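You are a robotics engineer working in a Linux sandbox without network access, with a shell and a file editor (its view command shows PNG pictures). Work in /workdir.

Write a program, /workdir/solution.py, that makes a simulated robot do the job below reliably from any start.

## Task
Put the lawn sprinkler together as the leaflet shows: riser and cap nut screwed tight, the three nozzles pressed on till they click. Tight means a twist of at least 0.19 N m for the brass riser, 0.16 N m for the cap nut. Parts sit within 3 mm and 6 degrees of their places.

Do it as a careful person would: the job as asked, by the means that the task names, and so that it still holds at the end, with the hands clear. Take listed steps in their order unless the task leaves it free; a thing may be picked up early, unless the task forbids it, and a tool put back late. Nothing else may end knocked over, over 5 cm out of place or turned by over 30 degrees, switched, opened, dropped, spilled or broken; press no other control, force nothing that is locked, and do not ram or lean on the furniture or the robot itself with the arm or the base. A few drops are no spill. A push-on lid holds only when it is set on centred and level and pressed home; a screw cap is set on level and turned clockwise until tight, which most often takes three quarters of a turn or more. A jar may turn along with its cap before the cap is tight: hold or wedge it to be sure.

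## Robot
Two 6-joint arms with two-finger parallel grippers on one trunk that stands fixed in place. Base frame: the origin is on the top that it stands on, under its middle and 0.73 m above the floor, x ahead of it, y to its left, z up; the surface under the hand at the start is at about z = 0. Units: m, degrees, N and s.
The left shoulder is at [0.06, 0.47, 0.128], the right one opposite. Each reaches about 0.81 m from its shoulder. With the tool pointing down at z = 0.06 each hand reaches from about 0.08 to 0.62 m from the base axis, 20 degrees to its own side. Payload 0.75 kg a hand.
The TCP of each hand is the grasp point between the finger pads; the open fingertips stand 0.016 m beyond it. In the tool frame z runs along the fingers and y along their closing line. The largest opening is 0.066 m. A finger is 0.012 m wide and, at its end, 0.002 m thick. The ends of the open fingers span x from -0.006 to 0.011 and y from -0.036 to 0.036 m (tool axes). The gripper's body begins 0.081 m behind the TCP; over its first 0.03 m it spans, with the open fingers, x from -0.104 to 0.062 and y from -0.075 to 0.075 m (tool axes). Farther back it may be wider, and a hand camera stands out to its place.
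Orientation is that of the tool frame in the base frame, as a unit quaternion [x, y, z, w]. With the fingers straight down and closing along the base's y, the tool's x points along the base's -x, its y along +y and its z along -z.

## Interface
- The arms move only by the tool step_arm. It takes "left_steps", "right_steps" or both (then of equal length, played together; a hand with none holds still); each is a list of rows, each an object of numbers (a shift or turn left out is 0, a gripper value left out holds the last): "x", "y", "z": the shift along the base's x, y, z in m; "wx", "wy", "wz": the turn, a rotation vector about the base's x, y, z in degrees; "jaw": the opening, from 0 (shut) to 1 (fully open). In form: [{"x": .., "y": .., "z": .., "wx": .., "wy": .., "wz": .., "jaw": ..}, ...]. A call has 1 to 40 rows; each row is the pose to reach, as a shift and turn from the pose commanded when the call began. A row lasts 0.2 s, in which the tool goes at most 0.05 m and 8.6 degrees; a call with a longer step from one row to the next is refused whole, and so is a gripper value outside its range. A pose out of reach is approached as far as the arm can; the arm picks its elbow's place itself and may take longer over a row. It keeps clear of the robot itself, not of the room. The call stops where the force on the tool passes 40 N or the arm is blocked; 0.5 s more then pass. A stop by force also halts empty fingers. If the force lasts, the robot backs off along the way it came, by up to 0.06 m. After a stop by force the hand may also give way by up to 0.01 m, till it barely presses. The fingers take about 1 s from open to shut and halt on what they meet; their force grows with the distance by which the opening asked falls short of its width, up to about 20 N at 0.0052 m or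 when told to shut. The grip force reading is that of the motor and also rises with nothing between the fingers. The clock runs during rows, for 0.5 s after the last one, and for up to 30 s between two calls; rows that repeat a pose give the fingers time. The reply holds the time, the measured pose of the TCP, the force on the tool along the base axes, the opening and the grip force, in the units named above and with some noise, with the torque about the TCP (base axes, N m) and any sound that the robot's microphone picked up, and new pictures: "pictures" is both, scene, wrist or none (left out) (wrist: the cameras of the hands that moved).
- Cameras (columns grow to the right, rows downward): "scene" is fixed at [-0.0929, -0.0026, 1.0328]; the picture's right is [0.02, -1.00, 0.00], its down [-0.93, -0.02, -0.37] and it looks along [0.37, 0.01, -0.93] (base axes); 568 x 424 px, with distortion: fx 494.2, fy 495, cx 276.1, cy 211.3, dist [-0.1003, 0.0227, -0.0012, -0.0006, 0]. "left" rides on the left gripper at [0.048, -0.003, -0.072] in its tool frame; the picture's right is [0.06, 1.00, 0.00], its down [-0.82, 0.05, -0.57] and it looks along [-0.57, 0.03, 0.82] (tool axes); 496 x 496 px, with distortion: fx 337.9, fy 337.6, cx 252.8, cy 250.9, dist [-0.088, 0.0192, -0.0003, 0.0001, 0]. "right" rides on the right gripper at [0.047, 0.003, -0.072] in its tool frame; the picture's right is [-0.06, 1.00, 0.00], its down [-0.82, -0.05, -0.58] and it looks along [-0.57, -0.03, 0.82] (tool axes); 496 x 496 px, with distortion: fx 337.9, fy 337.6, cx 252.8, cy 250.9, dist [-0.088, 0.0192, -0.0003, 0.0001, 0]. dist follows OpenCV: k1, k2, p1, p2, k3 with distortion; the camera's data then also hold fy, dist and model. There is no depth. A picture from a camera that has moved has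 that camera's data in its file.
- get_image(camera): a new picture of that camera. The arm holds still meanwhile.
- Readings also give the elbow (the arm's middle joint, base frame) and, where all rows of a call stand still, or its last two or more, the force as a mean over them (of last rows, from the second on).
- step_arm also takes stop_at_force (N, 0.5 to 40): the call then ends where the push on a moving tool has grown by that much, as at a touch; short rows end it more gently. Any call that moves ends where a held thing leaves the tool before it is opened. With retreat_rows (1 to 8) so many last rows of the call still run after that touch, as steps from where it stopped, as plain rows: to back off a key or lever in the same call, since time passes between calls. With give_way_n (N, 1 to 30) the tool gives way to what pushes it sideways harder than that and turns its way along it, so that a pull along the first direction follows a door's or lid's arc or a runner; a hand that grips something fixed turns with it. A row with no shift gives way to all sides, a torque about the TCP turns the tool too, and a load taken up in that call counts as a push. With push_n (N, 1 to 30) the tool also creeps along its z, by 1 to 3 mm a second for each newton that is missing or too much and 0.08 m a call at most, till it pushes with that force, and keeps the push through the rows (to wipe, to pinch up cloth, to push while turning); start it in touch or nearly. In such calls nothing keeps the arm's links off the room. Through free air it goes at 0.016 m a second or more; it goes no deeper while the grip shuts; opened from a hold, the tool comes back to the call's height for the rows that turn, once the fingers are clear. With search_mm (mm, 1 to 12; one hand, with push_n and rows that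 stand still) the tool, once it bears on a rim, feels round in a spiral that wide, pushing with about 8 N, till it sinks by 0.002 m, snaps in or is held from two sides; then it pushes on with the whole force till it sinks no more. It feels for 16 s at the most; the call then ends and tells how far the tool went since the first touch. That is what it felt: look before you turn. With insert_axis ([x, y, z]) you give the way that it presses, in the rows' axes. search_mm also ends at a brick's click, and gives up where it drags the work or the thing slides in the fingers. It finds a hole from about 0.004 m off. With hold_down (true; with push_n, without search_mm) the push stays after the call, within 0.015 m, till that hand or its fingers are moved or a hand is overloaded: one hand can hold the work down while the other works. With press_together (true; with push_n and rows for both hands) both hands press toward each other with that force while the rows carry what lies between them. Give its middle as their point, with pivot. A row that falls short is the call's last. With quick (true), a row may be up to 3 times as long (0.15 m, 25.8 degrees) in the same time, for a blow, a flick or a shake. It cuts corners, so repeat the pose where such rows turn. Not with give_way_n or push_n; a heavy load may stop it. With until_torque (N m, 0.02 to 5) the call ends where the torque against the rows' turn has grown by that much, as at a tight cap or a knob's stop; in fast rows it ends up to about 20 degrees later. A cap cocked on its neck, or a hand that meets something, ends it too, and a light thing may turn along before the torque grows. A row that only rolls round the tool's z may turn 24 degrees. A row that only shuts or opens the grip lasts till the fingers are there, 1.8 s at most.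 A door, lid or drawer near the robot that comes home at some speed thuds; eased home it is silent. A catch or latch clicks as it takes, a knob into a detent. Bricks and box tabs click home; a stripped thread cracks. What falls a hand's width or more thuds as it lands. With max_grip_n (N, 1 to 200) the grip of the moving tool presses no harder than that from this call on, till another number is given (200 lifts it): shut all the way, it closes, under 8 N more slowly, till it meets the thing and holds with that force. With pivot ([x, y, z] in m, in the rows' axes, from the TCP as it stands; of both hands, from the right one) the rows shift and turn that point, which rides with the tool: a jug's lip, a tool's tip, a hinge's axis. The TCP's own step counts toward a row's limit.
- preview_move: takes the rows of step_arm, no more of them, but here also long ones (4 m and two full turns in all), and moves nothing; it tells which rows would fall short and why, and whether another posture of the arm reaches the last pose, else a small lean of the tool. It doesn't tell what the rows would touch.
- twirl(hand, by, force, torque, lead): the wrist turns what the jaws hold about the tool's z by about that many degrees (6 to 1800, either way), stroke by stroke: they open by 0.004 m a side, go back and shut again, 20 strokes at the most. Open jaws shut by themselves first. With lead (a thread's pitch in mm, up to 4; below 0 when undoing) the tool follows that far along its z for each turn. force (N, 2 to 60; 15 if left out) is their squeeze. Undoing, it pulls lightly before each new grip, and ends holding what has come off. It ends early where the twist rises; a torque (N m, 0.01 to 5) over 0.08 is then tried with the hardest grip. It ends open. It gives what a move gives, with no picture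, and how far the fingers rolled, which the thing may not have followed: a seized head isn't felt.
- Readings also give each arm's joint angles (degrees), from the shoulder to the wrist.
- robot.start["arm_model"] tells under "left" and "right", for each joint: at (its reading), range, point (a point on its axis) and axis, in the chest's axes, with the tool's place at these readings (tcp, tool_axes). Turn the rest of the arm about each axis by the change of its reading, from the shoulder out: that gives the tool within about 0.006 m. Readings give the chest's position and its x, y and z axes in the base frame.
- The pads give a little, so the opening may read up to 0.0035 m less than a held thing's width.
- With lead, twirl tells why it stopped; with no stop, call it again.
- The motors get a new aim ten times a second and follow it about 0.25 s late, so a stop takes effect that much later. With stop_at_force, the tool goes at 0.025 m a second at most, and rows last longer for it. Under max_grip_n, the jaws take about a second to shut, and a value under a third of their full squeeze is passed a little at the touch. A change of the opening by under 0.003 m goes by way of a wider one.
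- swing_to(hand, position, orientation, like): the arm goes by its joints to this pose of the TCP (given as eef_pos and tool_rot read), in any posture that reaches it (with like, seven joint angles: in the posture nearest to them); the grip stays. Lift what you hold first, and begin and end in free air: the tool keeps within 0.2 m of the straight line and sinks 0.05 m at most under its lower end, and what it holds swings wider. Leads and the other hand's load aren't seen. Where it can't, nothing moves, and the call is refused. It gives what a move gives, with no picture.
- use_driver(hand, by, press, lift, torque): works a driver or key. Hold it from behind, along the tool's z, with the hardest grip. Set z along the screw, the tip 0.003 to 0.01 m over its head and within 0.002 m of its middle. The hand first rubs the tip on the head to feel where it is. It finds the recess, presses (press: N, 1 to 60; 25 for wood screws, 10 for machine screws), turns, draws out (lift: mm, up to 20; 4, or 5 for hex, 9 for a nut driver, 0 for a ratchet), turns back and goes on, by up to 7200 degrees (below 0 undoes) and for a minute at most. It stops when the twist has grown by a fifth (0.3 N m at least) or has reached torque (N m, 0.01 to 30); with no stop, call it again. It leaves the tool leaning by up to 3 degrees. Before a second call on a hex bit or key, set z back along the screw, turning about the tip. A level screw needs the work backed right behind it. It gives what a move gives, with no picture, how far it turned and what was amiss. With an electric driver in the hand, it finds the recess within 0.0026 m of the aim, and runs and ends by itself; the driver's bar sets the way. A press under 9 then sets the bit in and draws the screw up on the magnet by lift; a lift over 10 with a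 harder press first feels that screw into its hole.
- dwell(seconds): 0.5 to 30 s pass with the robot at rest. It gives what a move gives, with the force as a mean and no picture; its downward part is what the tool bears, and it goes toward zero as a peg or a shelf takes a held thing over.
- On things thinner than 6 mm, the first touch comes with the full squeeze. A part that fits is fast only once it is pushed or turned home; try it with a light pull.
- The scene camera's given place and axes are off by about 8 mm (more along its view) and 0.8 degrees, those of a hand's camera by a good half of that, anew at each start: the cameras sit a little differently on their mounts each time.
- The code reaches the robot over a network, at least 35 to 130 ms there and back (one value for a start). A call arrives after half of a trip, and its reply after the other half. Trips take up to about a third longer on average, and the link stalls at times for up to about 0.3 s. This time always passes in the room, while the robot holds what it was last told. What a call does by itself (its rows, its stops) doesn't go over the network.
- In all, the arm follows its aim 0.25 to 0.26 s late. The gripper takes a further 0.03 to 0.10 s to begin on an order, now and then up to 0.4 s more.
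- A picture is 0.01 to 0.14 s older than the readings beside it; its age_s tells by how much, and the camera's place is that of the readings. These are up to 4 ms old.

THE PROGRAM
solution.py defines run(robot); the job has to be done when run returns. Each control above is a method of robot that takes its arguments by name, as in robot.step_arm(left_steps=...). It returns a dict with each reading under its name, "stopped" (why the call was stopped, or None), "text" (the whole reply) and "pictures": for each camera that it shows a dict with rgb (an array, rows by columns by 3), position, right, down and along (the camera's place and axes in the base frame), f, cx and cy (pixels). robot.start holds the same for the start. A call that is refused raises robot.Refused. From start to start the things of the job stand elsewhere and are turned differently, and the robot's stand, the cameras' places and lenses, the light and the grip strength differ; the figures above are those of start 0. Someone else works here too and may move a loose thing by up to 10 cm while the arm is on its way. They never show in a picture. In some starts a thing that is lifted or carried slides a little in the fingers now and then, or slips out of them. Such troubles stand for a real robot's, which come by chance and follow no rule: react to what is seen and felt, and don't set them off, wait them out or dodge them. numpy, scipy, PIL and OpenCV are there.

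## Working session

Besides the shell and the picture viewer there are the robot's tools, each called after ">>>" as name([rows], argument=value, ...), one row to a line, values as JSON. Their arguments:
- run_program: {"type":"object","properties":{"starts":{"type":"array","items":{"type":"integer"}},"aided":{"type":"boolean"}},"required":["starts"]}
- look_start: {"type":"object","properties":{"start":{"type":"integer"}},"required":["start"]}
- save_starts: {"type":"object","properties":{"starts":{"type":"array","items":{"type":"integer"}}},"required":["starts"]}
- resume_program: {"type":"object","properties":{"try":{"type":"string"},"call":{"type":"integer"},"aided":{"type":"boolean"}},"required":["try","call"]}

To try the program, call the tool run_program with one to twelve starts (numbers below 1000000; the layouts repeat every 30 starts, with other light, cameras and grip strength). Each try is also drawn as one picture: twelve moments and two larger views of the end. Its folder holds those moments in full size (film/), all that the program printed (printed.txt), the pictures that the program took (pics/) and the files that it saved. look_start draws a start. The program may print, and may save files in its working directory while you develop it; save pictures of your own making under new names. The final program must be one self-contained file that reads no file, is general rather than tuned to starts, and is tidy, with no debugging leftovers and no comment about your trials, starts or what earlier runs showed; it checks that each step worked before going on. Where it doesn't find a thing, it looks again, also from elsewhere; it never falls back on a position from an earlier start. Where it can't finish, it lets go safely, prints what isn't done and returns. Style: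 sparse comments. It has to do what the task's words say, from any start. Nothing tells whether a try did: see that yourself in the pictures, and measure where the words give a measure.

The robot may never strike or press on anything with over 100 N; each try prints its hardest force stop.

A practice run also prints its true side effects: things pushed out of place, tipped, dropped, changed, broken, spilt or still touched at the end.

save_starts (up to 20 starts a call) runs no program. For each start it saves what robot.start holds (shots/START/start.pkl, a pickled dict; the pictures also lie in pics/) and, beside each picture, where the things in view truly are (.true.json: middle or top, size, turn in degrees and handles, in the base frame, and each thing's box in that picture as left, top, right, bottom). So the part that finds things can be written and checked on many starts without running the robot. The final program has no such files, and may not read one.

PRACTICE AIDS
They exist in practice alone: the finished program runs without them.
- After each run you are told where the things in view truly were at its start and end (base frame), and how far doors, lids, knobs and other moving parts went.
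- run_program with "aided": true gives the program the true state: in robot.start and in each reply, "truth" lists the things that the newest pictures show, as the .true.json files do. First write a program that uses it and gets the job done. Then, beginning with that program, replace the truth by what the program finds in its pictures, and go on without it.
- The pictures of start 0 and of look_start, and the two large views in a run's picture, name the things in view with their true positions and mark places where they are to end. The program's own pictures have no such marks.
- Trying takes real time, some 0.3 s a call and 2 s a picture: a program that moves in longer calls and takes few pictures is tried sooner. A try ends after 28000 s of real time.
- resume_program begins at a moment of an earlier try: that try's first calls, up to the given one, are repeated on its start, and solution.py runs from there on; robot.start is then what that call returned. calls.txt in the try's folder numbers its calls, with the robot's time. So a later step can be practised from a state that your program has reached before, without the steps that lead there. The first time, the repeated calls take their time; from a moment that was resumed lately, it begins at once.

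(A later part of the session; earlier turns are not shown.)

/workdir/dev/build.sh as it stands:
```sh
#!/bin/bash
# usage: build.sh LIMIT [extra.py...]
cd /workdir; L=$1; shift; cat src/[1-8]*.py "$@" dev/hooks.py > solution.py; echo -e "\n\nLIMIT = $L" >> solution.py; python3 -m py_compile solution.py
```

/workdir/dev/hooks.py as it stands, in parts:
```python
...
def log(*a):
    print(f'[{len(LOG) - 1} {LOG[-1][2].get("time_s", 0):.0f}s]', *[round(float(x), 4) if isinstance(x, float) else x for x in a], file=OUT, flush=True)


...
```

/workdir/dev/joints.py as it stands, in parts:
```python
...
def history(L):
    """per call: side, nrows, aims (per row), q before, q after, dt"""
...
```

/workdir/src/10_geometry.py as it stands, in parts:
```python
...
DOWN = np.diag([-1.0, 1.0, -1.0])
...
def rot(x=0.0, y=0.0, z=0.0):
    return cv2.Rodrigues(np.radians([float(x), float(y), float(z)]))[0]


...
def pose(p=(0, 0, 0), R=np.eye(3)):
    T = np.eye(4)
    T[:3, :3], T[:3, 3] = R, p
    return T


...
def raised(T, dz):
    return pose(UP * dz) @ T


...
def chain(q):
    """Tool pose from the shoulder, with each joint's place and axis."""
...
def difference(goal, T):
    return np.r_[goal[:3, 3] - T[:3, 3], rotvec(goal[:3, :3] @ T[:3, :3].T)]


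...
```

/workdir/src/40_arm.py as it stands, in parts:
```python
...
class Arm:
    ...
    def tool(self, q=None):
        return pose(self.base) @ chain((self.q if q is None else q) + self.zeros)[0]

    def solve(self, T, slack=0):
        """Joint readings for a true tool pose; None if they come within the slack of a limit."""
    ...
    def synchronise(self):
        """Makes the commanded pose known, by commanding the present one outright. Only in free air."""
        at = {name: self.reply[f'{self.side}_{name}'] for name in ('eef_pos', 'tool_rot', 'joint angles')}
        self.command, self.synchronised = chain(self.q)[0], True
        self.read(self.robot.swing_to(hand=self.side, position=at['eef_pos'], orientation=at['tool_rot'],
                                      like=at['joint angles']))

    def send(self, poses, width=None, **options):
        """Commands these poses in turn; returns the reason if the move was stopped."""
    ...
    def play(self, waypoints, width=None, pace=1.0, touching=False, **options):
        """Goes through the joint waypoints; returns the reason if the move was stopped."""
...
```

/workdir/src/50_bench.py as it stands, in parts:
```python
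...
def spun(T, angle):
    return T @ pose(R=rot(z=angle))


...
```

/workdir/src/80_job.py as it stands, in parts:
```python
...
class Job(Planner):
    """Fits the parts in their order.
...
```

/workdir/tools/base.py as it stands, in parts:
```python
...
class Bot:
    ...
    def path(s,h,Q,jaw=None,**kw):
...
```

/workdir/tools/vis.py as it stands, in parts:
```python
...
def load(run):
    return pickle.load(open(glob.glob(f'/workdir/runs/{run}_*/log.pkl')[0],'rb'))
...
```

```bash
cd /workdir && head -c 1500 dev/exp7.py; echo; head -c 1200 dev/exp8.py; echo; head -c 1500 dev/exp9.py; cat > /tmp/t.py <<'EOF'
import sys; sys.path.insert(0, '/workdir/dev')
from joints import *
H = []
for s in (307, 316, 330):
    H.append(history(pickle.load(open(f'runs/023_start{s}/log.pkl', 'rb'))))
pickle.dump(H, open('/tmp/H.pkl', 'wb'))
R = []; R2 = []
for h in H:
    for a, b, c in zip(h, h[1:], h[2:]):
        still = lambda x: abs(x['aims'] - x['before']).max() < 1e-3
        if a['side'] == b['side'] and still(b) and not still(a) and len(a['aims']) == 1 and abs(a['aims'][-1] - a['before']).max() < 3 and not b['jaw']:
            R.append(b['q1'] - b['q0'])
print(len(R), np.sqrt(np.mean(np.square(R), 0)), np.abs(R).max(0))
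EOF
python3 /tmp/t.py
```

```text
def run(robot):
    job = Hands(robot); restore(job, '/workdir/runs/014_start7/state_riser_on.pkl'); arm = job.arms[1]
    E6 = np.eye(6)[5]
    arm.command = spun(arm.command, -arm.lag[5] + .5)
    def roll(by, step, **o):
        n = int(abs(by) / step - 1e-6) + 1; a = arm.aim
        return arm.steer([a + E6 * by * (i + 1) / n for i in range(n)], **o)
    show(arm, 'start')
    for k in range(2):
        arm.grip(.061); roll(-135 - arm.q[5], 22); show(arm, 'back'); arm.grip(0); show(arm, 'grip'); checkpoint(job, f'grip{k}')
        for i in range(27):
            roll(10, 5); show(arm, 'turn')
            if i % 5 == 4: truth(robot, arm, 'brass riser', 'sprinkler foot')
            if arm.lag[5] > 12 or arm.reply['stopped']: return truth(robot, arm, 'brass riser', 'sprinkler foot')

LIMIT = 400

def run(robot):
    job = Job(robot); job.robot = robot; job.setup(robot); checkpoint(job, 'setup')
    arm, place = job.bring(SCREEN, raised(job.bench.fitted[0].pose, .0435 - .0174), BOARD + .0435)
    log('left', job.lower(arm, place))
    job.bench.fitted.append(job.release(arm)); truth(robot, arm, 'grit screen', 'sprinkler foot')
    checkpoint(job, 'screen')
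    arm, place = job.bring(RISER, raised(job.bench.fitted[0].pose, .033), BOARD + .0435, (0,))
    job.extra = (arm.side, place); checkpoint(job, 'riser_over')
    log('left', job.lower(arm, place, .004)); v = truth(robot, arm, 'brass riser', 'sprinkler foot'); job.inspect(arm, v); job.foot(v)
    checkpoint(job, 'riser_on')

LIMIT = 700

def run(robot):
    job = Job(robot); job.robot = robot; restore(job, '/workdir/runs/016_start7/state_grip0.pkl'); arm = job.arms[1]
    arm.command = spun(arm.command, -arm.lag[5] + 1.9)
    log('twist', arm.twist()); arm.roll(-1.9)
    riser = job.release(arm, .07); F = job.bench.fitted[0].pose; riser.pose = raised(F, .0316); job.bench.fitted.append(riser)
    v = arm.look(); job.sight(v); T, s = fit([v], RISER, riser.pose, (1, 1, 3, .3, .3, 1), fine=(10, 6, 4, 2)); job.note('fitted', v, RISER, T, s, riser.pose); job.tell(RISER, FOOT)
    checkpoint(job, 'riser')
    for part, z, need in ((BUSH, .0616, .02), (ROTOR, .0737, .02)):
        entry = .1106 - z
        arm = job.fetch(part, raised(job.bench.fitted[0].pose, z), entry)
        job.seat(arm, lambda v: job.sight(v) + UP * z, entry, need)
        t = job.release(arm, .06); job.bench.fitted.append(t); v = arm.look(); job.sight(v); job.tell(part, FOOT)
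        t.pose = upright(t.pose, job.bench.fitted[0].pose[:3, 3] + UP * z)
        T, s = fit([v], part, t.pose, (1, 1, 3, .3, .3, 5), fine=(10, 6, 4, 2)); job.note('fitted', v, part, T, s, t.pose)
        checkpoint(job, part.name[-4:])
    z = .105
    arm = job.fetch(NUT, raised(job.bench.fitted[0].pose, z), .1106 - z, (0,))
    checkpoint(job, 'nut_over')
    job.seat(arm, lambda v: job.sight(v) + UP * z, .1106 - z, .0045)
    checkpoint(job, 'nut_on')

LIMIT = 700
84 [ 0.01  0.06  0.08  0.03  0.08  0.05] [ 0.06  0.26  0.39  0.18  0.31  0.31]
```

```bash
cd /workdir && grep -n "bush\|rotor share" runs/023_start307/out.txt | grep "held\|SEAT" | cut -c1-60; python3 dev/joints.py runs/023_start307 264 287 | cut -c1-200; echo; python3 dev/joints.py runs/023_start307 304 325 | cut -c1-200
```

```text
186:[262 384s] held bearing bush share 0.81 pos [246.57 -78.
187:[264 387s] held bearing bush share 0.67 pos [365.19 -71.
193:[269 391s] held bearing bush share 0.69 pos [365.69 -69.
212:[287 406s] held bearing bush share 0.58 pos [365.56 -68.
213:[287 406s] SEAT bearing bush [ 0.18  0.97 -0.04] inside 
226:[302 426s] held rotor share 0.67 pos [334.17 225.83  45.
227:[304 430s] held rotor share 0.57 pos [361.93 -71.64 140.
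231:[307 433s] held rotor share 0.59 pos [364.82 -69.96 138.
250:[325 448s] held rotor share 0.52 pos [365.56 -69.65  85.
264 1 0.80 daim [-0.00  0.00  0.00  0.00  0.00 -0.00] dq [-0.04  0.13 -0.34 -0.00  0.27 -0.07] lag [ 0.16  0.17 -1.52 -0.10  0.37  0.07]
265 1 0.90 daim [ 0.31  0.00  1.48 -0.00 -1.97  0.00] dq [ 0.27  0.25  0.69 -0.02 -1.66 -0.01] lag [ 0.19 -0.08 -0.73 -0.08  0.06  0.08]
266 1 0.80 daim [-0.40 -1.69  1.82 -0.00 -1.04 -0.00] dq [ 0.02 -0.02  0.96 -0.21 -0.50  0.28] lag [-0.23 -1.76  0.13  0.13 -0.49 -0.20]
267 1 0.80 daim [-0.11 -0.49  1.22 -0.00 -0.91 -0.00] dq [-0.09 -0.08  1.29  0.05 -0.95 -0.17] lag [-0.25 -2.17  0.06  0.08 -0.44 -0.03]
268 1 0.70 daim [-0.04 -0.45 -0.00  0.00 -0.03 -0.00] dq [-0.04 -0.53  0.24 -0.05 -0.40  0.09] lag [-0.24 -2.09 -0.18  0.12 -0.07 -0.11]
269 1 0.80 daim [ 0.00  0.00 -0.00  0.00 -0.00 -0.00] dq [ 0.00 -0.06  0.08  0.00 -0.03  0.00] lag [-0.25 -2.02 -0.27  0.12 -0.04 -0.11]
270 2 1.30 daim [-0.00 -3.48  8.48 -0.00 -6.05 -0.00] dq [-0.19 -3.86  8.89  0.23 -5.97 -0.11] lag [-0.06 -1.65 -0.68 -0.11 -0.12 -0.00]
271 1 0.70 daim [ 0.53  2.21 -1.59 -0.76 -1.90  0.00] dq [ 0.17  0.93 -1.31 -0.58 -1.75 -0.08] lag [ 0.29 -0.37 -0.96 -0.28 -0.27  0.08]
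272 1 0.80 daim [ 0.18 -0.00  1.37 -0.00 -1.10  0.00] dq [ 0.24  0.01  0.93 -0.02 -1.57  0.04] lag [ 0.24 -0.38 -0.52 -0.27  0.21  0.03]
273 1 0.80 daim [-0.03 -0.00  0.31  0.00  0.54 -0.00] dq [-0.03  0.02  0.37 -0.01  0.15 -0.06] lag [ 0.24 -0.40 -0.58 -0.26  0.60  0.09]
274 1 0.80 daim [-0.00  0.01  0.75  0.00 -1.05  0.02] dq [ 0.03  0.10  0.13 -0.01 -0.07  0.01] lag [ 0.21 -0.49  0.03 -0.25 -0.38  0.10]
275 1 0.70 daim [-0.03  0.00  0.62  0.00 -0.99  0.41] dq [ 0.03  0.03  0.47 -0.20 -0.90  0.62] lag [ 0.15 -0.52  0.18 -0.04 -0.48 -0.11]
276 1 0.80 daim [ 0.02  0.23  0.59  0.00 -0.70 -0.00] dq [ 0.06  0.08  0.73 -0.06 -0.81  0.02] lag [ 0.11 -0.36  0.05  0.02 -0.37 -0.13]
277 1 0.80 daim [-0.00  0.13  0.56  0.00 -0.68 -0.00] dq [ 0.02  0.25  0.24 -0.05 -0.37  0.06] lag [ 0.09 -0.49  0.37  0.07 -0.68 -0.20]
278 1 0.70 daim [-0.02  0.00  0.57  0.00 -0.69  0.00] dq [-0.02  0.03  0.66 -0.03 -0.89 -0.01] lag [ 0.09 -0.51  0.27  0.09 -0.48 -0.18]
279 1 0.80 daim [-0.00  0.26  0.54  0.00 -0.68 -0.00] dq [ 0.05  0.17  0.65 -0.04 -0.76  0.02] lag [ 0.03 -0.42  0.16  0.13 -0.41 -0.20]
280 1 0.80 daim [-0.03  0.15  0.52  0.00 -0.67  0.01] dq [-0.02  0.08  0.64 -0.01 -0.74 -0.01] lag [ 0.02 -0.34  0.04  0.14 -0.33 -0.18]
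281 1 0.80 daim [-0.01  0.16  0.51  0.00 -0.67 -0.00] dq [ 0.03  0.15  0.60  0.01 -0.73  0.01] lag [-0.02 -0.33 -0.05  0.13 -0.27 -0.19]
282 1 0.70 daim [-0.06  0.17  0.49  0.00 -0.66 -0.00] dq [-0.02  0.02  0.60  0.01 -0.73 -0.01] lag [-0.07 -0.18 -0.16  0.12 -0.20 -0.18]
283 1 0.80 daim [-0.01  0.17  0.49  0.00 -0.66 -0.00] dq [ 0.00  0.38  0.32 -0.02 -0.56 -0.00] lag [-0.07 -0.38  0.00  0.14 -0.30 -0.18]
284 1 0.80 daim [ 0.01  0.19  0.47  0.00 -0.65 -0.00] dq [-0.01 -0.00  0.68 -0.00 -0.70 -0.01] lag [-0.06 -0.19 -0.21  0.14 -0.25 -0.17]
285 1 0.80 daim [ 0.00  0.17  0.39  0.00 -0.56 -0.00] dq [ 0.01  0.24  0.00  0.02 -0.22 -0.06] lag [-0.07 -0.26  0.19  0.12 -0.59 -0.11]
286 1 0.70 daim [-0.01  0.07  0.16  0.00 -0.23 -0.00] dq [-0.03 -0.00  0.11  0.09 -0.25 -0.02] lag [-0.05 -0.19  0.23  0.03 -0.57 -0.09]
287 1 0.80 daim [ 0.00  0.00  0.00  0.00  0.00  0.00] dq [ 0.00  0.00  0.00  0.00  0.00  0.00] lag [-0.05 -0.19  0.23  0.03 -0.57 -0.09]

304 1 0.70 daim [ 0.00 -0.00  0.00 -0.00  0.00 -0.00] dq [ 0.00  0.25 -0.53  0.12  0.29  0.02] lag [ 0.08 -0.44 -0.76  0.20 -0.23 -0.09]
305 1 1.20 daim [ 0.57 -2.42  2.07 -0.00 -1.89 -0.70] dq [ 0.20 -0.15  0.46  0.22 -0.79 -0.93] lag [ 0.45 -2.71  0.85 -0.02 -1.33  0.14]
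306 1 0.80 daim [ 0.15 -0.78  1.75 -0.00 -1.25  0.00] dq [ 0.05 -0.52  1.23  0.12 -0.84 -0.17] lag [ 0.55 -2.97  1.37 -0.14 -1.74  0.32]
307 1 0.70 daim [ 0.00  0.00 -0.00 -0.00  0.00 -0.00] dq [ 0.00 -0.01  0.01  0.00  0.01  0.00] lag [ 0.55 -2.96  1.37 -0.14 -1.75  0.32]
308 1 1.30 daim [ 0.17 -0.42  3.18 -0.00 -2.91  0.00] dq [ 0.47 -0.63  3.65 -0.07 -3.53  0.04] lag [ 0.24 -2.74  0.90 -0.07 -1.13  0.28]
309 1 0.90 daim [-0.44  0.00  1.11 -0.00 -1.13  0.00] dq [-0.35 -0.15  1.28  0.26 -1.37 -0.43] lag [ 0.15 -2.60  0.73 -0.33 -0.89  0.71]
310 1 0.80 daim [-0.00  2.48 -1.58  0.00  1.40 -0.00] dq [ 0.02  0.19 -0.09 -0.20  0.61  0.49] lag [ 0.13 -0.30 -0.76 -0.13 -0.10  0.22]
311 1 0.80 daim [ 0.33  0.39 -0.47  0.00 -0.00 -0.48] dq [-0.01  0.42 -0.31  0.26  0.19 -0.98] lag [ 0.47 -0.33 -0.92 -0.39 -0.30  0.73]
312 1 0.90 daim [ 0.02 -0.00 -0.00 -0.00 -0.50  0.00] dq [ 0.03  0.27 -0.39 -0.17 -0.38  0.19] lag [ 0.46 -0.60 -0.53 -0.23 -0.41  0.53]
313 1 0.80 daim [ 0.03 -0.00  0.00  0.00  0.75 -0.00] dq [ 0.02  0.07 -0.20  0.02  1.00  0.08] lag [ 0.48 -0.67 -0.33 -0.24 -0.65  0.45]
314 1 0.80 daim [ 0.01  0.00  0.24 -0.00 -0.79  0.00] dq [ 0.07  0.02 -0.01 -0.06 -0.56 -0.01] lag [ 0.42 -0.69 -0.08 -0.18 -0.89  0.46]
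315 1 0.70 daim [ 0.00  0.00  0.74 -0.00 -0.60  0.00] dq [ 0.01 -0.03  0.88 -0.00 -1.03  0.02] lag [ 0.41 -0.66 -0.22 -0.18 -0.46  0.44]
316 1 0.80 daim [ 0.00  0.00  0.84 -0.00 -0.77  0.01] dq [-0.01 -0.02  0.33  0.11 -0.51 -0.21] lag [ 0.42 -0.64  0.29 -0.29 -0.72  0.67]
317 1 1.00 daim [ 0.00  0.00  0.83 -0.00 -1.05  0.00] dq [ 0.01 -0.01  1.27  0.05 -1.15  0.31] lag [ 0.41 -0.62 -0.15 -0.34 -0.62  0.35]
318 1 0.70 daim [-0.00 -0.02  0.87 -0.00 -0.79  0.10] dq [ 0.07  0.02  0.41 -0.28 -0.59  0.05] lag [ 0.34 -0.66  0.31 -0.06 -0.81  0.40]
319 1 0.80 daim [-0.24  0.43  0.50  0.62 -0.80 -0.62] dq [-0.01  0.15  0.72  0.29 -0.73 -0.15] lag [ 0.11 -0.38  0.09  0.27 -0.88 -0.07]
320 1 0.80 daim [ 0.07  0.03  0.63 -0.19 -0.78  0.52] dq [ 0.02  0.08  0.67  0.00 -0.86  0.18] lag [ 0.16 -0.44  0.05  0.08 -0.80  0.27]
321 1 0.80 daim [-0.07  0.23  0.45  0.36 -0.54 -0.81] dq [-0.16  0.15  0.52  0.61 -0.57 -0.98] lag [ 0.25 -0.36 -0.01 -0.17 -0.78  0.44]
322 1 0.80 daim [-0.00  0.10  0.53 -0.00 -0.64  0.02] dq [-0.04  0.08  0.06  0.09 -0.08  0.01] lag [ 0.29 -0.34  0.46 -0.26 -1.34  0.44]
323 1 0.70 daim [-0.00  0.26 -0.07  0.00  0.03  0.01] dq [-0.05  0.03  0.13  0.18 -0.23 -0.16] lag [ 0.34 -0.11  0.26 -0.44 -1.08  0.62]
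324 1 0.80 daim [ 0.30 -0.10  0.53 -0.39 -0.63  0.00] dq [ 0.04 -0.25  0.68 -0.04 -0.92  0.15] lag [ 0.60  0.04  0.11 -0.79 -0.80  0.47]
325 1 0.80 daim [ 0.00  0.00 -0.00  0.00  0.00  0.00] dq [ 0.02 -0.00  0.03 -0.02 -0.05 -0.05] lag [ 0.58  0.04  0.07 -0.77 -0.75  0.52]
```

```bash
cd /workdir && cat > /tmp/t.py <<'EOF'
import sys; sys.path.insert(0, '/workdir/dev')
from joints import *
import glob
H = {}
for d in sorted(glob.glob('runs/02[0-3]_start*')):
    try: H[d] = history(pickle.load(open(d + '/log.pkl', 'rb')))
    except Exception as e: print(d, e)
pickle.dump(H, open('/tmp/H.pkl', 'wb'))
print({k: len(v) for k, v in H.items()})
EOF
python3 /tmp/t.py; cat > /tmp/t2.py <<'EOF'
import sys; sys.path.insert(0, '/workdir/dev')
from joints import *
H = pickle.load(open('/tmp/H.pkl', 'rb'))
X, Y, Q = [], [], []
for d, h in H.items():
    for a, b in zip(h, h[1:]):
        if a['stopped'] or a['side'] != b['side']: continue
        A = np.vstack([a['before'], a['aims']])
        last = A[-1] - A[-2]
        tot = A[-1] - A[max(0, len(A) - 3)]
        still = abs(b['aims'] - b['before']).max() < 1e-3
        q1 = b['q1'] if still else a['q1']
        if len(A) > 2 and (abs(last[[1, 2, 4]]) > 0.25).all() and (np.sign(tot) == np.sign(last))[[1, 2, 4]].all() and (abs(tot[[1, 2, 4]]) > 1.5).all() and a['w'] > .06:
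            X.append(np.r_[np.sign(last) * (abs(tot) > .5)]); Y.append(A[-1] - q1); Q.append(np.r_[q1, still, last])
X, Y, Q = map(np.array, (X, Y, Q)); print(len(X), Q[:, 6].sum())
reach = np.array([norm(chain(q)[0][:2, 3]) for q in Q[:, :6]])
for name, m in (('still', Q[:, 6] > 0), ('all', Q[:, 6] > -1)):
    F = np.c_[X, np.ones(len(X)), reach - .45, Q[:, 7:13] * 0][m][:, :8]
    W = np.linalg.lstsq(F, Y[m], rcond=None)[0]
    print(name); print(W.T); print('rms', (Y[m] - F @ W).std(0)); print(np.corrcoef((Y[m] - F @ W).T))
EOF
python3 /tmp/t2.py
```

```text
runs/022_start1 [Errno 2] No such file or directory: 'runs/022_start1/log.pkl'
{'runs/020_start7': 9, 'runs/021_start300': 64, 'runs/021_start301': 68, 'runs/021_start302': 59, 'runs/021_start303': 58, 'runs/021_start304': 14, 'runs/021_start305': 66, 'runs/021_start308': 14, 'runs/021_start310': 14, 'runs/021_start311': 55, 'runs/021_start313': 65, 'runs/021_start314': 14, 'runs/021_start323': 64, 'runs/023_start307': 548, 'runs/023_start316': 537, 'runs/023_start330': 758}
172 171.0
still
[[ 0.11  0.01 -0.02  0.11  0.02  0.02 -0.02 -0.21]
 [ 0.03  0.56  0.04  0.18  0.10  0.02 -0.84 -2.46]
 [ 0.00  0.00  0.40  0.03  0.03 -0.01 -0.47  0.16]
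 [-0.02  0.01 -0.00  0.02  0.01 -0.01  0.01 -0.14]
 [-0.00  0.01 -0.06 -0.05  0.13 -0.01 -0.02 -0.49]
 [ 0.01 -0.03 -0.01  0.24  0.03  0.07  0.08  0.34]]
rms [ 0.23  0.22  0.27  0.12  0.25  0.27]
[[ 1.00  0.00 -0.05 -0.35  0.01  0.71]
 [ 0.00  1.00 -0.57 -0.04  0.12 -0.04]
 [-0.05 -0.57  1.00  0.11 -0.76 -0.00]
 [-0.35 -0.04  0.11  1.00  0.00 -0.41]
 [ 0.01  0.12 -0.76  0.00  1.00 -0.02]
 [ 0.71 -0.04 -0.00 -0.41 -0.02  1.00]]
all
[[ 0.11  0.01 -0.02  0.11  0.02  0.02 -0.01 -0.20]
 [ 0.03  0.56  0.04  0.18  0.10  0.02 -0.84 -2.45]
 [ 0.00  0.00  0.40  0.03  0.03 -0.01 -0.47  0.17]
 [-0.02  0.01 -0.00  0.02  0.01 -0.01  0.01 -0.15]
 [-0.00  0.01 -0.06 -0.05  0.13 -0.01 -0.03 -0.50]
 [ 0.01 -0.03 -0.01  0.24  0.03  0.07  0.09  0.35]]
rms [ 0.23  0.22  0.27  0.12  0.25  0.27]
[[ 1.00  0.01 -0.04 -0.35  0.00  0.72]
 [ 0.01  1.00 -0.57 -0.04  0.11 -0.04]
 [-0.04 -0.57  1.00  0.10 -0.75 -0.00]
 [-0.35 -0.04  0.10  1.00  0.01 -0.41]
 [ 0.00  0.11 -0.75  0.01  1.00 -0.03]
 [ 0.72 -0.04 -0.00 -0.41 -0.03  1.00]]
```

```bash
cd /workdir && cat > /tmp/t3.py <<'EOF'
import sys; sys.path.insert(0, '/workdir/dev')
from joints import *
H = pickle.load(open('/tmp/H.pkl', 'rb'))
h = H['runs/023_start307']
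for c in h:
    if 264 <= c['i'] <= 287 or 304 <= c['i'] <= 325 or 155 <= c['i'] <= 166:
        u = rot(z=-c['q1'][0]); Ta, Tb, T1, T0 = (chain(x)[0] for x in (c['aims'][-1], c['before'], c['q1'], c['q0']))
        f = lambda d: np.r_[u @ d[:3] * 1e3, u @ d[3:]]
        print(c['i'], 'cmd', Ta[:3, 3] * 1e3, 'dcmd', f(difference(Ta, Tb)), 'moved', f(difference(T1, T0)), 'lag', f(difference(Ta, T1)))
EOF
python3 /tmp/t3.py
```

```text
155 cmd [308.54 402.57 -23.09] dcmd [ 0.32  1.55 -1.23 -0.00 -0.00  0.17] moved [-0.13  1.43 -1.04 -0.05  0.10  0.17] lag [ 3.90  1.55  5.39 -0.04 -0.98  0.21]
156 cmd [308.54 402.57 -23.09] dcmd [ 0.00  0.00  0.00 -0.00 -0.00  0.00] moved [-0.06  0.12 -1.35 -0.01  0.13  0.01] lag [ 3.95  1.43  6.74 -0.03 -1.11  0.20]
157 cmd [309.27 403.02 -36.13] dcmd [  0.80  -0.30 -13.04  -0.00  -0.18  -0.05] moved [  1.53  -0.02 -11.43   0.02  -0.21  -0.02] lag [ 3.23  1.15  5.13 -0.05 -1.08  0.17]
158 cmd [309.14 402.33 -41.55] dcmd [-0.63 -0.32 -5.41 -0.00 -0.10 -0.04] moved [-0.29  0.07 -4.25 -0.03 -0.04  0.02] lag [ 2.89  0.76  3.96 -0.03 -1.14  0.11]
159 cmd [310.44 400.84 -44.96] dcmd [-0.38 -1.95 -3.41 -0.00 -0.03 -0.22] moved [ 0.70 -0.07 -5.14 -0.00  0.14  0.09] lag [ 1.80 -1.12  5.69 -0.02 -1.31 -0.19]
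160 cmd [309.46 398.85 -45.44] dcmd [-2.18 -0.44 -0.48  0.00  0.64 -0.05] moved [-1.86 -0.77 -3.52 -0.01  0.20 -0.00] lag [ 1.49 -0.78  8.73 -0.02 -0.87 -0.24]
161 cmd [309.94 399.89 -40.09] dcmd [ 1.12  0.25  5.35  0.00  0.21  0.03] moved [-2.35  0.21  1.31 -0.14  0.85 -0.09] lag [ 4.96 -0.74 12.78  0.12 -1.51 -0.12]
162 cmd [312.33 402.95 -39.19] dcmd [ 3.88 -0.01  0.90 -0.00 -1.14 -0.00] moved [ 3.44  0.03  2.30  0.10 -0.77 -0.04] lag [ 5.39 -0.78 11.38  0.02 -1.88 -0.09]
163 cmd [311.25 401.55 -44.98] dcmd [-1.76 -0.01 -5.80 -0.00 -0.06 -0.00] moved [ 1.89  0.04 -1.88 -0.02 -0.79  0.03] lag [ 1.74 -0.83  7.46  0.05 -1.14 -0.12]
164 cmd [311.27 401.52 -49.24] dcmd [-0.01 -0.03 -4.25 -0.00 -0.08 -0.01] moved [-0.09 -0.46 -1.51 -0.07 -0.18 -0.01] lag [ 1.81 -0.41  4.72  0.11 -1.05 -0.12]
165 cmd [311.07 401.72 -53.24] dcmd [ 0.04  0.29 -4.00 -0.00 -0.00  0.03] moved [ 0.65  0.04 -0.69  0.02 -0.26 -0.10] lag [ 1.20 -0.16  1.40  0.10 -0.78  0.01]
166 cmd [311.07 401.72 -53.24] dcmd [-0.00 -0.00 -0.00  0.00 -0.00 -0.00] moved [ 0.13  0.04 -0.04  0.00 -0.07  0.00] lag [ 1.07 -0.20  1.44  0.09 -0.71  0.01]
264 cmd [ 309.66  402.08   46.93] dcmd [-0.00 -0.00 -0.00  0.00  0.00 -0.00] moved [ 0.23 -0.35  0.69 -0.00  0.05  0.04] lag [ 3.52  1.04  6.34 -0.10 -0.98  0.09]
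265 cmd [ 308.91  405.54   39.20] dcmd [ 2.26  2.73 -7.73  0.00 -0.49  0.24] moved [ 3.73  2.36 -5.94 -0.02 -0.72  0.23] lag [ 2.06  1.39  4.55 -0.08 -0.75  0.11]
266 cmd [ 309.62  400.72   44.65] dcmd [-3.35 -3.54  5.46  0.00 -0.91 -0.43] moved [-1.44 -0.55 -4.86 -0.22  0.46 -0.28] lag [ 0.15 -1.60 14.86  0.13 -2.12 -0.05]
267 cmd [ 309.65  399.27   42.56] dcmd [-1.12 -0.92 -2.09  0.00 -0.17 -0.14] moved [-1.07 -0.62 -6.05  0.06  0.26  0.05] lag [ 0.11 -1.90 18.81  0.07 -2.55 -0.23]
268 cmd [ 309.74  398.89   46.55] dcmd [-0.24 -0.31  3.99 -0.00 -0.48 -0.04] moved [ 0.35 -0.49  3.43 -0.05 -0.69 -0.14] lag [-0.48 -1.72 19.37  0.12 -2.34 -0.13]
269 cmd [ 309.74  398.89   46.55] dcmd [ 0.00 -0.00 -0.00  0.00 -0.00  0.00] moved [-0.21  0.01  0.12  0.00 -0.01  0.00] lag [-0.27 -1.74 19.26  0.12 -2.33 -0.13]
270 cmd [ 303.27  390.76   32.35] dcmd [-10.39  -0.00 -14.20   0.00  -1.06  -0.20] moved [-12.95  -0.88 -12.75   0.23  -0.94  -0.28] lag [ 2.29 -0.86 17.80 -0.11 -2.44 -0.05]
271 cmd [ 310.11  402.55   21.85] dcmd [ 13.49   1.96 -10.51  -0.76  -1.28   0.51] moved [11.37 -0.54 -1.15 -0.59 -2.13  0.24] lag [ 4.40  1.63  8.45 -0.27 -1.59  0.23]
272 cmd [ 308.00  402.49   14.65] dcmd [-1.35  1.61 -7.20 -0.00  0.27  0.16] moved [ 1.85  2.00 -4.90 -0.02 -0.63  0.16] lag [ 1.21  1.22  6.14 -0.26 -0.70  0.23]
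273 cmd [ 306.35  399.91   12.91] dcmd [-3.05 -0.29 -1.74 -0.00  0.84 -0.02] moved [-1.96 -0.28 -2.17 -0.01  0.54  0.03] lag [ 0.12  1.22  6.58 -0.25 -0.39  0.18]
274 cmd [ 306.82  400.50    8.93] dcmd [ 0.75 -0.01 -3.98  0.00 -0.29 -0.04] moved [-0.27  0.22 -1.60 -0.01  0.16  0.02] lag [ 1.14  0.98  4.20 -0.24 -0.84  0.12]
275 cmd [ 307.64  401.13    5.75] dcmd [ 1.00 -0.26 -3.19  0.02 -0.36 -0.46] moved [ 1.25 -0.47 -2.65 -0.18 -0.39 -0.59] lag [ 0.90  1.19  3.66 -0.05 -0.82  0.26]
276 cmd [ 307.57  401.24    0.66] dcmd [ 0.05  0.13 -5.09 -0.00  0.12  0.00] moved [-0.14  0.31 -4.45 -0.06 -0.01  0.03] lag [ 1.08  1.01  3.02  0.01 -0.69  0.23]
277 cmd [307.62 401.30  -3.35] dcmd [ 0.08 -0.01 -4.00 -0.00  0.00 -0.01] moved [ 0.28 -0.01 -3.41 -0.05  0.12 -0.05] lag [ 0.88  1.01  2.42  0.06 -0.80  0.27]
278 cmd [307.79 401.24  -6.31] dcmd [ 0.05 -0.17 -2.96 -0.00 -0.12 -0.03] moved [ 0.34 -0.25 -3.64 -0.03 -0.20 -0.02] lag [ 0.59  1.09  3.09  0.08 -0.72  0.25]
279 cmd [307.83 401.27 -11.35] dcmd [ 0.05 -0.01 -5.04 -0.00  0.12 -0.01] moved [-0.18  0.33 -4.88 -0.04  0.07  0.03] lag [ 0.82  0.75  2.93  0.12 -0.67  0.21]
280 cmd [308.08 401.18 -15.36] dcmd [ 0.08 -0.25 -4.01 -0.00  0.00 -0.05] moved [-0.17 -0.17 -3.94 -0.01 -0.03 -0.02] lag [ 1.08  0.67  2.86  0.13 -0.64  0.18]
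281 cmd [308.20 401.17 -19.37] dcmd [ 0.07 -0.10 -4.01 -0.00  0.00 -0.02] moved [-0.14  0.27 -4.36  0.01  0.02  0.01] lag [ 1.28  0.29  3.22  0.12 -0.65  0.15]
282 cmd [308.69 400.88 -23.37] dcmd [ 0.07 -0.57 -4.01 -0.00  0.00 -0.08] moved [-0.15 -0.10 -3.26  0.01 -0.11 -0.02] lag [ 1.50 -0.17  2.47  0.11 -0.55  0.09]
283 cmd [308.77 400.88 -27.38] dcmd [ 0.05 -0.06 -4.01 -0.00  0.00 -0.02] moved [ 0.32 -0.04 -4.93 -0.02  0.14 -0.00] lag [ 1.23 -0.20  3.40  0.12 -0.68  0.07]
284 cmd [308.78 400.97 -31.38] dcmd [ 0.07  0.05 -4.00 -0.00  0.00 -0.01] moved [-0.63 -0.06 -3.42 -0.00 -0.03 -0.01] lag [ 1.93 -0.09  2.81  0.13 -0.65  0.07]
285 cmd [308.82 401.01 -34.87] dcmd [ 0.06 -0.01 -3.49 -0.00  0.00 -0.01] moved [ 0.63  0.10 -2.06  0.01  0.01  0.06] lag [ 1.36 -0.19  1.38  0.11 -0.66  0.01]
286 cmd [308.89 400.99 -36.29] dcmd [ 0.03 -0.06 -1.41 -0.00 -0.00 -0.01] moved [ 0.34  0.06 -0.54  0.08 -0.14 -0.03] lag [ 1.04 -0.32  0.51  0.03 -0.53  0.02]
287 cmd [308.89 400.99 -36.29] dcmd [ 0.00  0.00  0.00  0.00  0.00  0.00] moved [ 0.00  0.00  0.00  0.00  0.00  0.00] lag [ 1.04 -0.32  0.51  0.03 -0.53  0.02]
304 cmd [ 299.65 -551.15   54.42] dcmd [-0.00  0.00  0.00 -0.00  0.00  0.00] moved [ 0.81  0.51  0.49  0.13  0.01  0.05] lag [ 2.32  1.44 10.54  0.16 -1.43  0.12]
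305 cmd [ 303.49 -546.25   69.63] dcmd [-2.80  5.55 15.21 -0.34 -2.33  0.74] moved [ 0.85  2.60 -0.15 -0.23 -0.63  0.83] lag [-1.33  4.37 25.89  0.08 -3.13  0.04]
306 cmd [ 303.69 -544.01   67.94] dcmd [-1.94  1.14 -1.70  0.02 -0.24 -0.12] moved [-1.40  0.61 -1.44  0.04 -0.14  0.02] lag [-1.86  4.90 25.64  0.05 -3.24 -0.10]
307 cmd [ 303.69 -544.01   67.94] dcmd [ 0.00  0.00 -0.00 -0.00 -0.00  0.00] moved [-0.06  0.04  0.09  0.00  0.00  0.00] lag [-1.80  4.86 25.55  0.05 -3.24 -0.10]
308 cmd [ 303.89 -542.96   55.16] dcmd [ -0.86   0.64 -12.78   0.01  -0.07  -0.47] moved [ -1.06   3.57 -12.63  -0.06  -0.42  -0.33] lag [-1.56  1.94 25.40  0.08 -2.89 -0.24]
309 cmd [ 299.25 -545.54   49.31] dcmd [ 0.34 -5.30 -5.85 -0.00  0.01 -0.69] moved [ 0.20 -3.70 -4.84  0.03 -0.28 -0.31] lag [-1.43  0.33 24.39  0.04 -2.60 -0.62]
310 cmd [ 300.83 -547.50   31.04] dcmd [  2.45   0.60 -18.26   0.01   2.27   0.30] moved [-1.52 -0.04 -2.60  0.06  0.79 -0.24] lag [ 2.53  0.96  8.72 -0.02 -1.13 -0.08]
311 cmd [ 304.74 -547.25   30.04] dcmd [ 1.44  3.64 -1.01 -0.25 -0.16  0.74] moved [ 0.60  0.70 -2.59 -0.22  0.12  0.85] lag [ 3.37  3.90 10.31 -0.02 -1.41 -0.19]
312 cmd [ 305.37 -548.58   30.93] dcmd [ 1.47  0.00  0.89 -0.00 -0.49 -0.09] moved [ 2.51 -0.36  0.38 -0.08 -0.46 -0.21] lag [ 2.33  4.26 10.82  0.05 -1.43 -0.06]
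313 cmd [ 304.98 -546.24   29.61] dcmd [-2.27  0.65 -1.32  0.00  0.74  0.20] moved [-2.35  0.63 -0.98  0.07  0.85  0.16] lag [ 2.40  4.27 10.49 -0.02 -1.55 -0.03]
314 cmd [ 305.45 -547.81   29.31] dcmd [ 1.62 -0.25 -0.30 -0.00 -0.54 -0.17] moved [ 1.67  0.33  0.74 -0.07 -0.53 -0.04] lag [ 2.35  3.69  9.44  0.05 -1.55 -0.15]
315 cmd [ 304.97 -547.41   25.15] dcmd [-0.57 -0.26 -4.16 -0.01  0.16 -0.13] moved [ 0.21 -0.34 -4.09 -0.01 -0.15 -0.24] lag [ 1.58  3.77  9.38  0.04 -1.25 -0.05]
316 cmd [ 304.48 -547.16   20.61] dcmd [-0.44 -0.34 -4.54 -0.01  0.09 -0.18] moved [ 0.43  0.03 -1.14 -0.00 -0.23  0.05] lag [ 0.71  3.41  5.97  0.04 -0.93 -0.28]
317 cmd [ 304.21 -547.67   16.58] dcmd [ 0.35 -0.46 -4.03 -0.02 -0.19 -0.23] moved [-0.90 -0.28 -6.78  0.18  0.20 -0.52] lag [ 1.95  3.23  8.73 -0.17 -1.32  0.01]
318 cmd [ 303.60 -547.25   11.99] dcmd [-0.64 -0.37 -4.59  0.03  0.11 -0.25] moved [ 0.29 -0.29 -2.28 -0.27 -0.14 -0.07] lag [ 1.03  3.14  6.42  0.13 -1.07 -0.17]
319 cmd [ 302.84 -548.59    5.53] dcmd [ 0.88 -1.26 -6.46  0.28  0.05  0.04] moved [-0.34  0.37 -5.28  0.19  0.14 -0.07] lag [ 2.25  1.52  5.24  0.22 -1.16 -0.06]
320 cmd [ 302.77 -548.64    2.05] dcmd [ 0.02 -0.09 -3.48  0.06 -0.01 -0.51] moved [ 0.15 -0.18 -4.07  0.07 -0.06 -0.32] lag [ 2.12  1.61  5.83  0.20 -1.12 -0.26]
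321 cmd [ 302.69 -548.74   -2.48] dcmd [ 0.05 -0.12 -4.53 -0.08  0.01  0.44] moved [-0.06 -0.41 -3.91  0.09 -0.06  0.45] lag [ 2.23  1.91  5.20  0.04 -1.04 -0.27]
322 cmd [ 302.35 -548.87   -6.14] dcmd [-0.03 -0.36 -3.65 -0.01  0.00 -0.16] moved [ 0.06 -0.23 -1.09  0.09  0.06 -0.08] lag [ 2.14  1.78  2.63 -0.07 -1.10 -0.35]
323 cmd [ 302.42 -548.97   -8.58] dcmd [ 0.12  0.02 -2.44  0.01  0.23 -0.00] moved [ 0.24 -0.22 -0.80  0.09 -0.08  0.00] lag [ 2.03  2.03  0.99 -0.16 -0.79 -0.36]
324 cmd [ 304.07 -547.84  -10.32] dcmd [-0.31  1.98 -1.74 -0.40 -0.19  0.22] moved [ 0.21 -0.13 -0.51  0.00 -0.43 -0.29] lag [ 1.50  4.14 -0.24 -0.56 -0.55  0.15]
325 cmd [ 304.07 -547.84  -10.32] dcmd [-0.00  0.00 -0.00  0.00  0.00 -0.00] moved [ 0.00  0.16 -0.12 -0.05 -0.03  0.06] lag [ 1.50  3.98 -0.12 -0.51 -0.53  0.10]
```

```bash
cd /workdir && cat > dev/exp13.py <<'EOF'
def run(robot):
    job = Job(robot); arm = job.arms[1]
    arm.synchronise()
    arm.play([arm.solve(pose([0.33, -0.15, 0.26], DOWN))])
    def go(tag, poses):
        T0 = arm.tool(); arm.send(poses); u = rot(z=-arm.q[0]); d = difference(arm.tool(), T0); l = difference(arm.command, chain(arm.q)[0])
        log(tag, 'moved', np.r_[u @ d[:3] * 1e3, u @ d[3:]], 'lag', np.r_[u @ l[:3] * 1e3, u @ l[3:]], 'qlag', arm.aim - arm.q)
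    go('pre', [raised(arm.command, -0.03)]); go('rest', [arm.command] * 3)
    for i in range(24): go('z.3', [raised(arm.command, -0.0003)])
    for i in range(12): go('z1', [raised(arm.command, -0.001)])
    for i in range(12):
        T = raised(arm.command, -0.001); go('z1 wiggle2', [spun(T, 2), T])
    for i in range(12):
        T = raised(arm.command, -0.001); go('z1 wiggle6', [spun(T, 6), T])
    for i in range(24): go('roll.15', [spun(arm.command, 0.15)])
    for i in range(24): go('y.3', [pose(rot(z=arm.q[0]) @ [0, 0.0003, 0]) @ arm.command])
    for i in range(12): go('z4', [raised(arm.command, -0.004)])
    for i in range(12):
        T = raised(arm.command, -0.004); go('z4 wiggle3', [spun(T, 3), T])
EOF
dev/build.sh 300 dev/exp13.py
```

```text
(no output)
```

>>> run_program(starts=[0], aided=true)

```text
start 0: the program ran to its end; ended at 114 s after 136 calls; force stops 0; side effects: none; picture: runs/024_start0/film.png
truly, at the start (base frame, m): grit screen middle [0.236, -0.08, 0.026], turned 121.0 degrees; bearing bush middle [0.352, -0.125, 0.018], turned 152.0 degrees; three-arm rotor middle [0.32, 0.347, 0.024], turned 44.0 degrees; brass riser middle [0.203, -0.244, 0.046], turned -98.0 degrees; cap nut middle [0.457, -0.284, 0.023], turned 177.0 degrees; arm nozzle middle [0.365, -0.244, 0.024], turned 70.0 degrees; arm nozzle middle [0.409, -0.347, 0.012], turned -146.0 degrees; arm nozzle middle [0.249, -0.147, 0.024], turned -169.0 degrees; sprinkler foot middle [0.384, 0.03, 0.034], turned -90.0 degrees; grey work board middle [0.365, 0.03, 0.006], turned -90.0 degrees; leaflet middle [0.621, 0.044, 0.133], turned -91.0 degrees; washing basket middle [0.325, -0.53, 0.043], turned -90.0 degrees; blue t-shirt middle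 [0.333, -0.553, 0.048], its own corners (two of the hem, then the upper outer ends) [[0.427, -0.544, 0.008], [0.323, -0.572, 0.006], [0.414, -0.424, 0.016], [0.402, -0.612, 0.005]], the middle of its top edge [0.223, -0.52, 0.009], 12% lying open
truly, at the end (base frame, m): grit screen middle [0.236, -0.08, 0.026], turned 121.0 degrees; bearing bush middle [0.352, -0.125, 0.018], turned 152.0 degrees; three-arm rotor middle [0.32, 0.347, 0.024], turned 44.0 degrees; brass riser middle [0.203, -0.244, 0.046], turned -98.0 degrees; cap nut middle [0.457, -0.284, 0.023], turned 177.0 degrees; arm nozzle middle [0.365, -0.244, 0.024], turned 70.0 degrees; arm nozzle middle [0.249, -0.147, 0.024], turned -169.0 degrees; sprinkler foot middle [0.384, 0.03, 0.034], turned -90.0 degrees; grey work board middle [0.365, 0.03, 0.006], turned -90.0 degrees; leaflet middle [0.621, 0.044, 0.133], turned -91.0 degrees; washing basket middle [0.325, -0.53, 0.043], turned -90.0 degrees; blue t-shirt middle [0.333, -0.553, 0.048], its own corners (two of the hem, then the upper outer ends) [[0.427, -0.544, 0.008], [0.323, -0.572, 0.006], [0.414, -0.424, 0.016], [0.402, -0.612, 0.005]], the middle of its top edge [0.223, -0.52, 0.009], 12% lying open; grease tin middle [0.67, -0.39, 0.031], turned -90.0 degrees
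calls 137 real 53 cpu 1
```

```bash
cd /workdir && python3 - <<'EOF'
import re, numpy as np
rows = {}
for l in open('runs/024_start0/out.txt'):
    m = re.match(r'\[.*?\] (.*) moved \[(.*?)\] lag \[(.*?)\] qlag \[(.*?)\]', l)
    if m: rows.setdefault(m[1], []).append([np.array(x.split(), float) for x in m.groups()[1:]])
np.set_printoptions(precision=1, suppress=True, linewidth=250, floatmode='fixed')
for k, v in rows.items():
    v = np.array(v); print(k)
    for name, j in (('x', 0), ('y', 1), ('z', 2), ('rz', 5)):
        if name == 'rz' and 'roll' not in k: continue
        print('   moved', name, v[:, 0, j])
EOF
```

```text
pre
   moved x [3.7]
   moved y [1.2]
   moved z [-32.9]
rest
   moved x [-0.3]
   moved y [0.0]
   moved z [-1.3]
z.3
   moved x [-0.2 -0.1  0.4 -0.2 -0.1 -0.3 -0.2  0.2 -0.1  0.0 -0.1  0.1 -0.1  0.0  0.3  0.0 -0.1 -0.1  0.2  0.0 -0.2 -0.1 -0.1  0.0]
   moved y [ 0.1  0.0  0.0  0.0 -0.1  0.2  0.0 -0.0  0.0  0.0 -0.1 -0.0  0.0  0.0 -0.2  0.0  0.0 -0.1 -0.0  0.2 -0.1  0.0 -0.1  0.0]
   moved z [-0.9  0.0  0.0 -1.5  0.0 -1.3  0.1 -0.6  0.0  0.0  0.0  0.0  0.0  0.0 -0.8 -0.1  0.0  0.0 -0.9 -0.7 -0.3  0.0  0.1  0.0]
z1
   moved x [-0.2 -0.1  0.2  0.4  0.2 -0.6  0.4 -0.1 -0.2 -0.2  0.2 -0.2]
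   moved y [-0.1 -0.1 -0.0  0.0 -0.2  0.1  0.0  0.1  0.0  0.0  0.0  0.0]
   moved z [-0.8  0.0 -0.1 -0.2 -0.8 -2.5 -0.3 -1.8 -0.8 -0.8 -0.3 -1.8]
z1 wiggle2
   moved x [-0.5 -0.4 -0.0  0.4  0.2 -0.5 -0.1  0.7 -1.1 -0.0 -0.0  0.5]
   moved y [ 0.1 -0.0 -0.0  0.0  0.0 -0.1  0.0  0.0  0.1  0.0 -0.0  0.0]
   moved z [-2.0 -1.7  0.1 -0.6 -2.4 -0.5  0.0 -0.5 -3.1  0.1 -0.0 -0.6]
z1 wiggle6
   moved x [-0.3 -0.1 -0.3 -0.1  0.6 -0.1  0.2 -0.3  0.3 -0.2 -0.1 -0.4]
   moved y [-0.1  0.0  0.0 -0.1 -0.1  0.1  0.2  0.2 -0.2  0.1 -0.3  0.4]
   moved z [-3.2 -0.1 -2.1 -0.0 -0.1 -0.1 -0.9 -0.5 -0.6 -0.8 -1.5 -0.6]
roll.15
   moved x [ 0.3 -0.1 -0.1  0.0 -0.1  0.0 -0.1 -0.1 -0.1  0.1 -0.0  0.0  0.0  0.1 -0.1 -0.0  0.0 -0.0  0.0 -0.1  0.0  0.0  0.1  0.0]
   moved y [ 0.1 -0.1 -0.8  0.3  0.1  0.0 -0.2 -0.0 -0.1 -0.5  0.7  0.0  0.0 -0.7  0.3  0.6  0.0 -0.1 -0.6  0.7  0.0  0.0 -0.0  0.0]
   moved z [-0.2 -0.1 -0.3 -0.0  0.0 -0.1 -0.0 -0.1  0.0  0.0 -0.0 -0.1  0.0  0.1 -0.1 -0.1  0.0  0.3 -0.1  0.0  0.0  0.0 -0.1  0.0]
   moved rz [-0.0 -0.0 -0.4 -0.0  0.0 -0.0 -0.1 -0.1 -0.0 -0.4 -0.2 -0.0  0.0 -0.5 -0.0 -0.3  0.0 -0.0 -0.4 -0.3  0.0  0.0  0.0  0.0]
y.3
   moved x [-0.1 -0.1  0.1 -0.1 -0.3  0.1  0.3  0.0  0.0 -0.2  0.0  0.1  0.1 -0.0  0.3  0.0  0.1  0.0 -0.0  0.1  0.1 -0.1  0.0  0.0]
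   moved y [ 0.0  0.0 -0.0 -0.1  0.3  0.2  1.1  0.0  0.0  1.3  0.2 -0.1  0.1  0.0  1.2  0.3 -0.0  0.0 -0.0 -0.0  0.0  0.0  0.0  0.0]
   moved z [-0.1  0.1 -0.1  0.2 -0.3 -0.1  0.3  0.0  0.0  0.0 -0.0 -0.0 -0.0  0.1  0.0 -0.1 -0.0  0.0  0.1 -0.0  0.0 -0.0 -0.1 -0.1]
z4
   moved x [ 0.8  0.1 -0.6 -0.2 -0.1  0.1  0.4 -0.7  0.1 -0.0 -0.0  0.2]
   moved y [ 0.2  0.7  0.4 -0.2  0.1  0.0 -0.0 -0.0  0.4 -0.4  0.1  0.5]
   moved z [-2.0 -1.9 -4.7 -3.1 -3.2 -3.3 -5.4 -3.9 -3.3 -3.4 -3.9 -4.1]
z4 wiggle3
   moved x [ 0.3 -0.3  0.3 -0.2  1.1 -2.0  0.6  0.1 -0.0 -0.0 -0.1 -0.5]
   moved y [-0.7  0.8 -0.2  0.0 -0.1  0.2  0.5 -0.7  0.5 -0.4  0.1  0.7]
   moved z [-5.2 -3.9 -3.6 -5.9 -2.3 -6.7 -2.7 -3.1 -3.5 -4.6 -4.6 -3.1]
```

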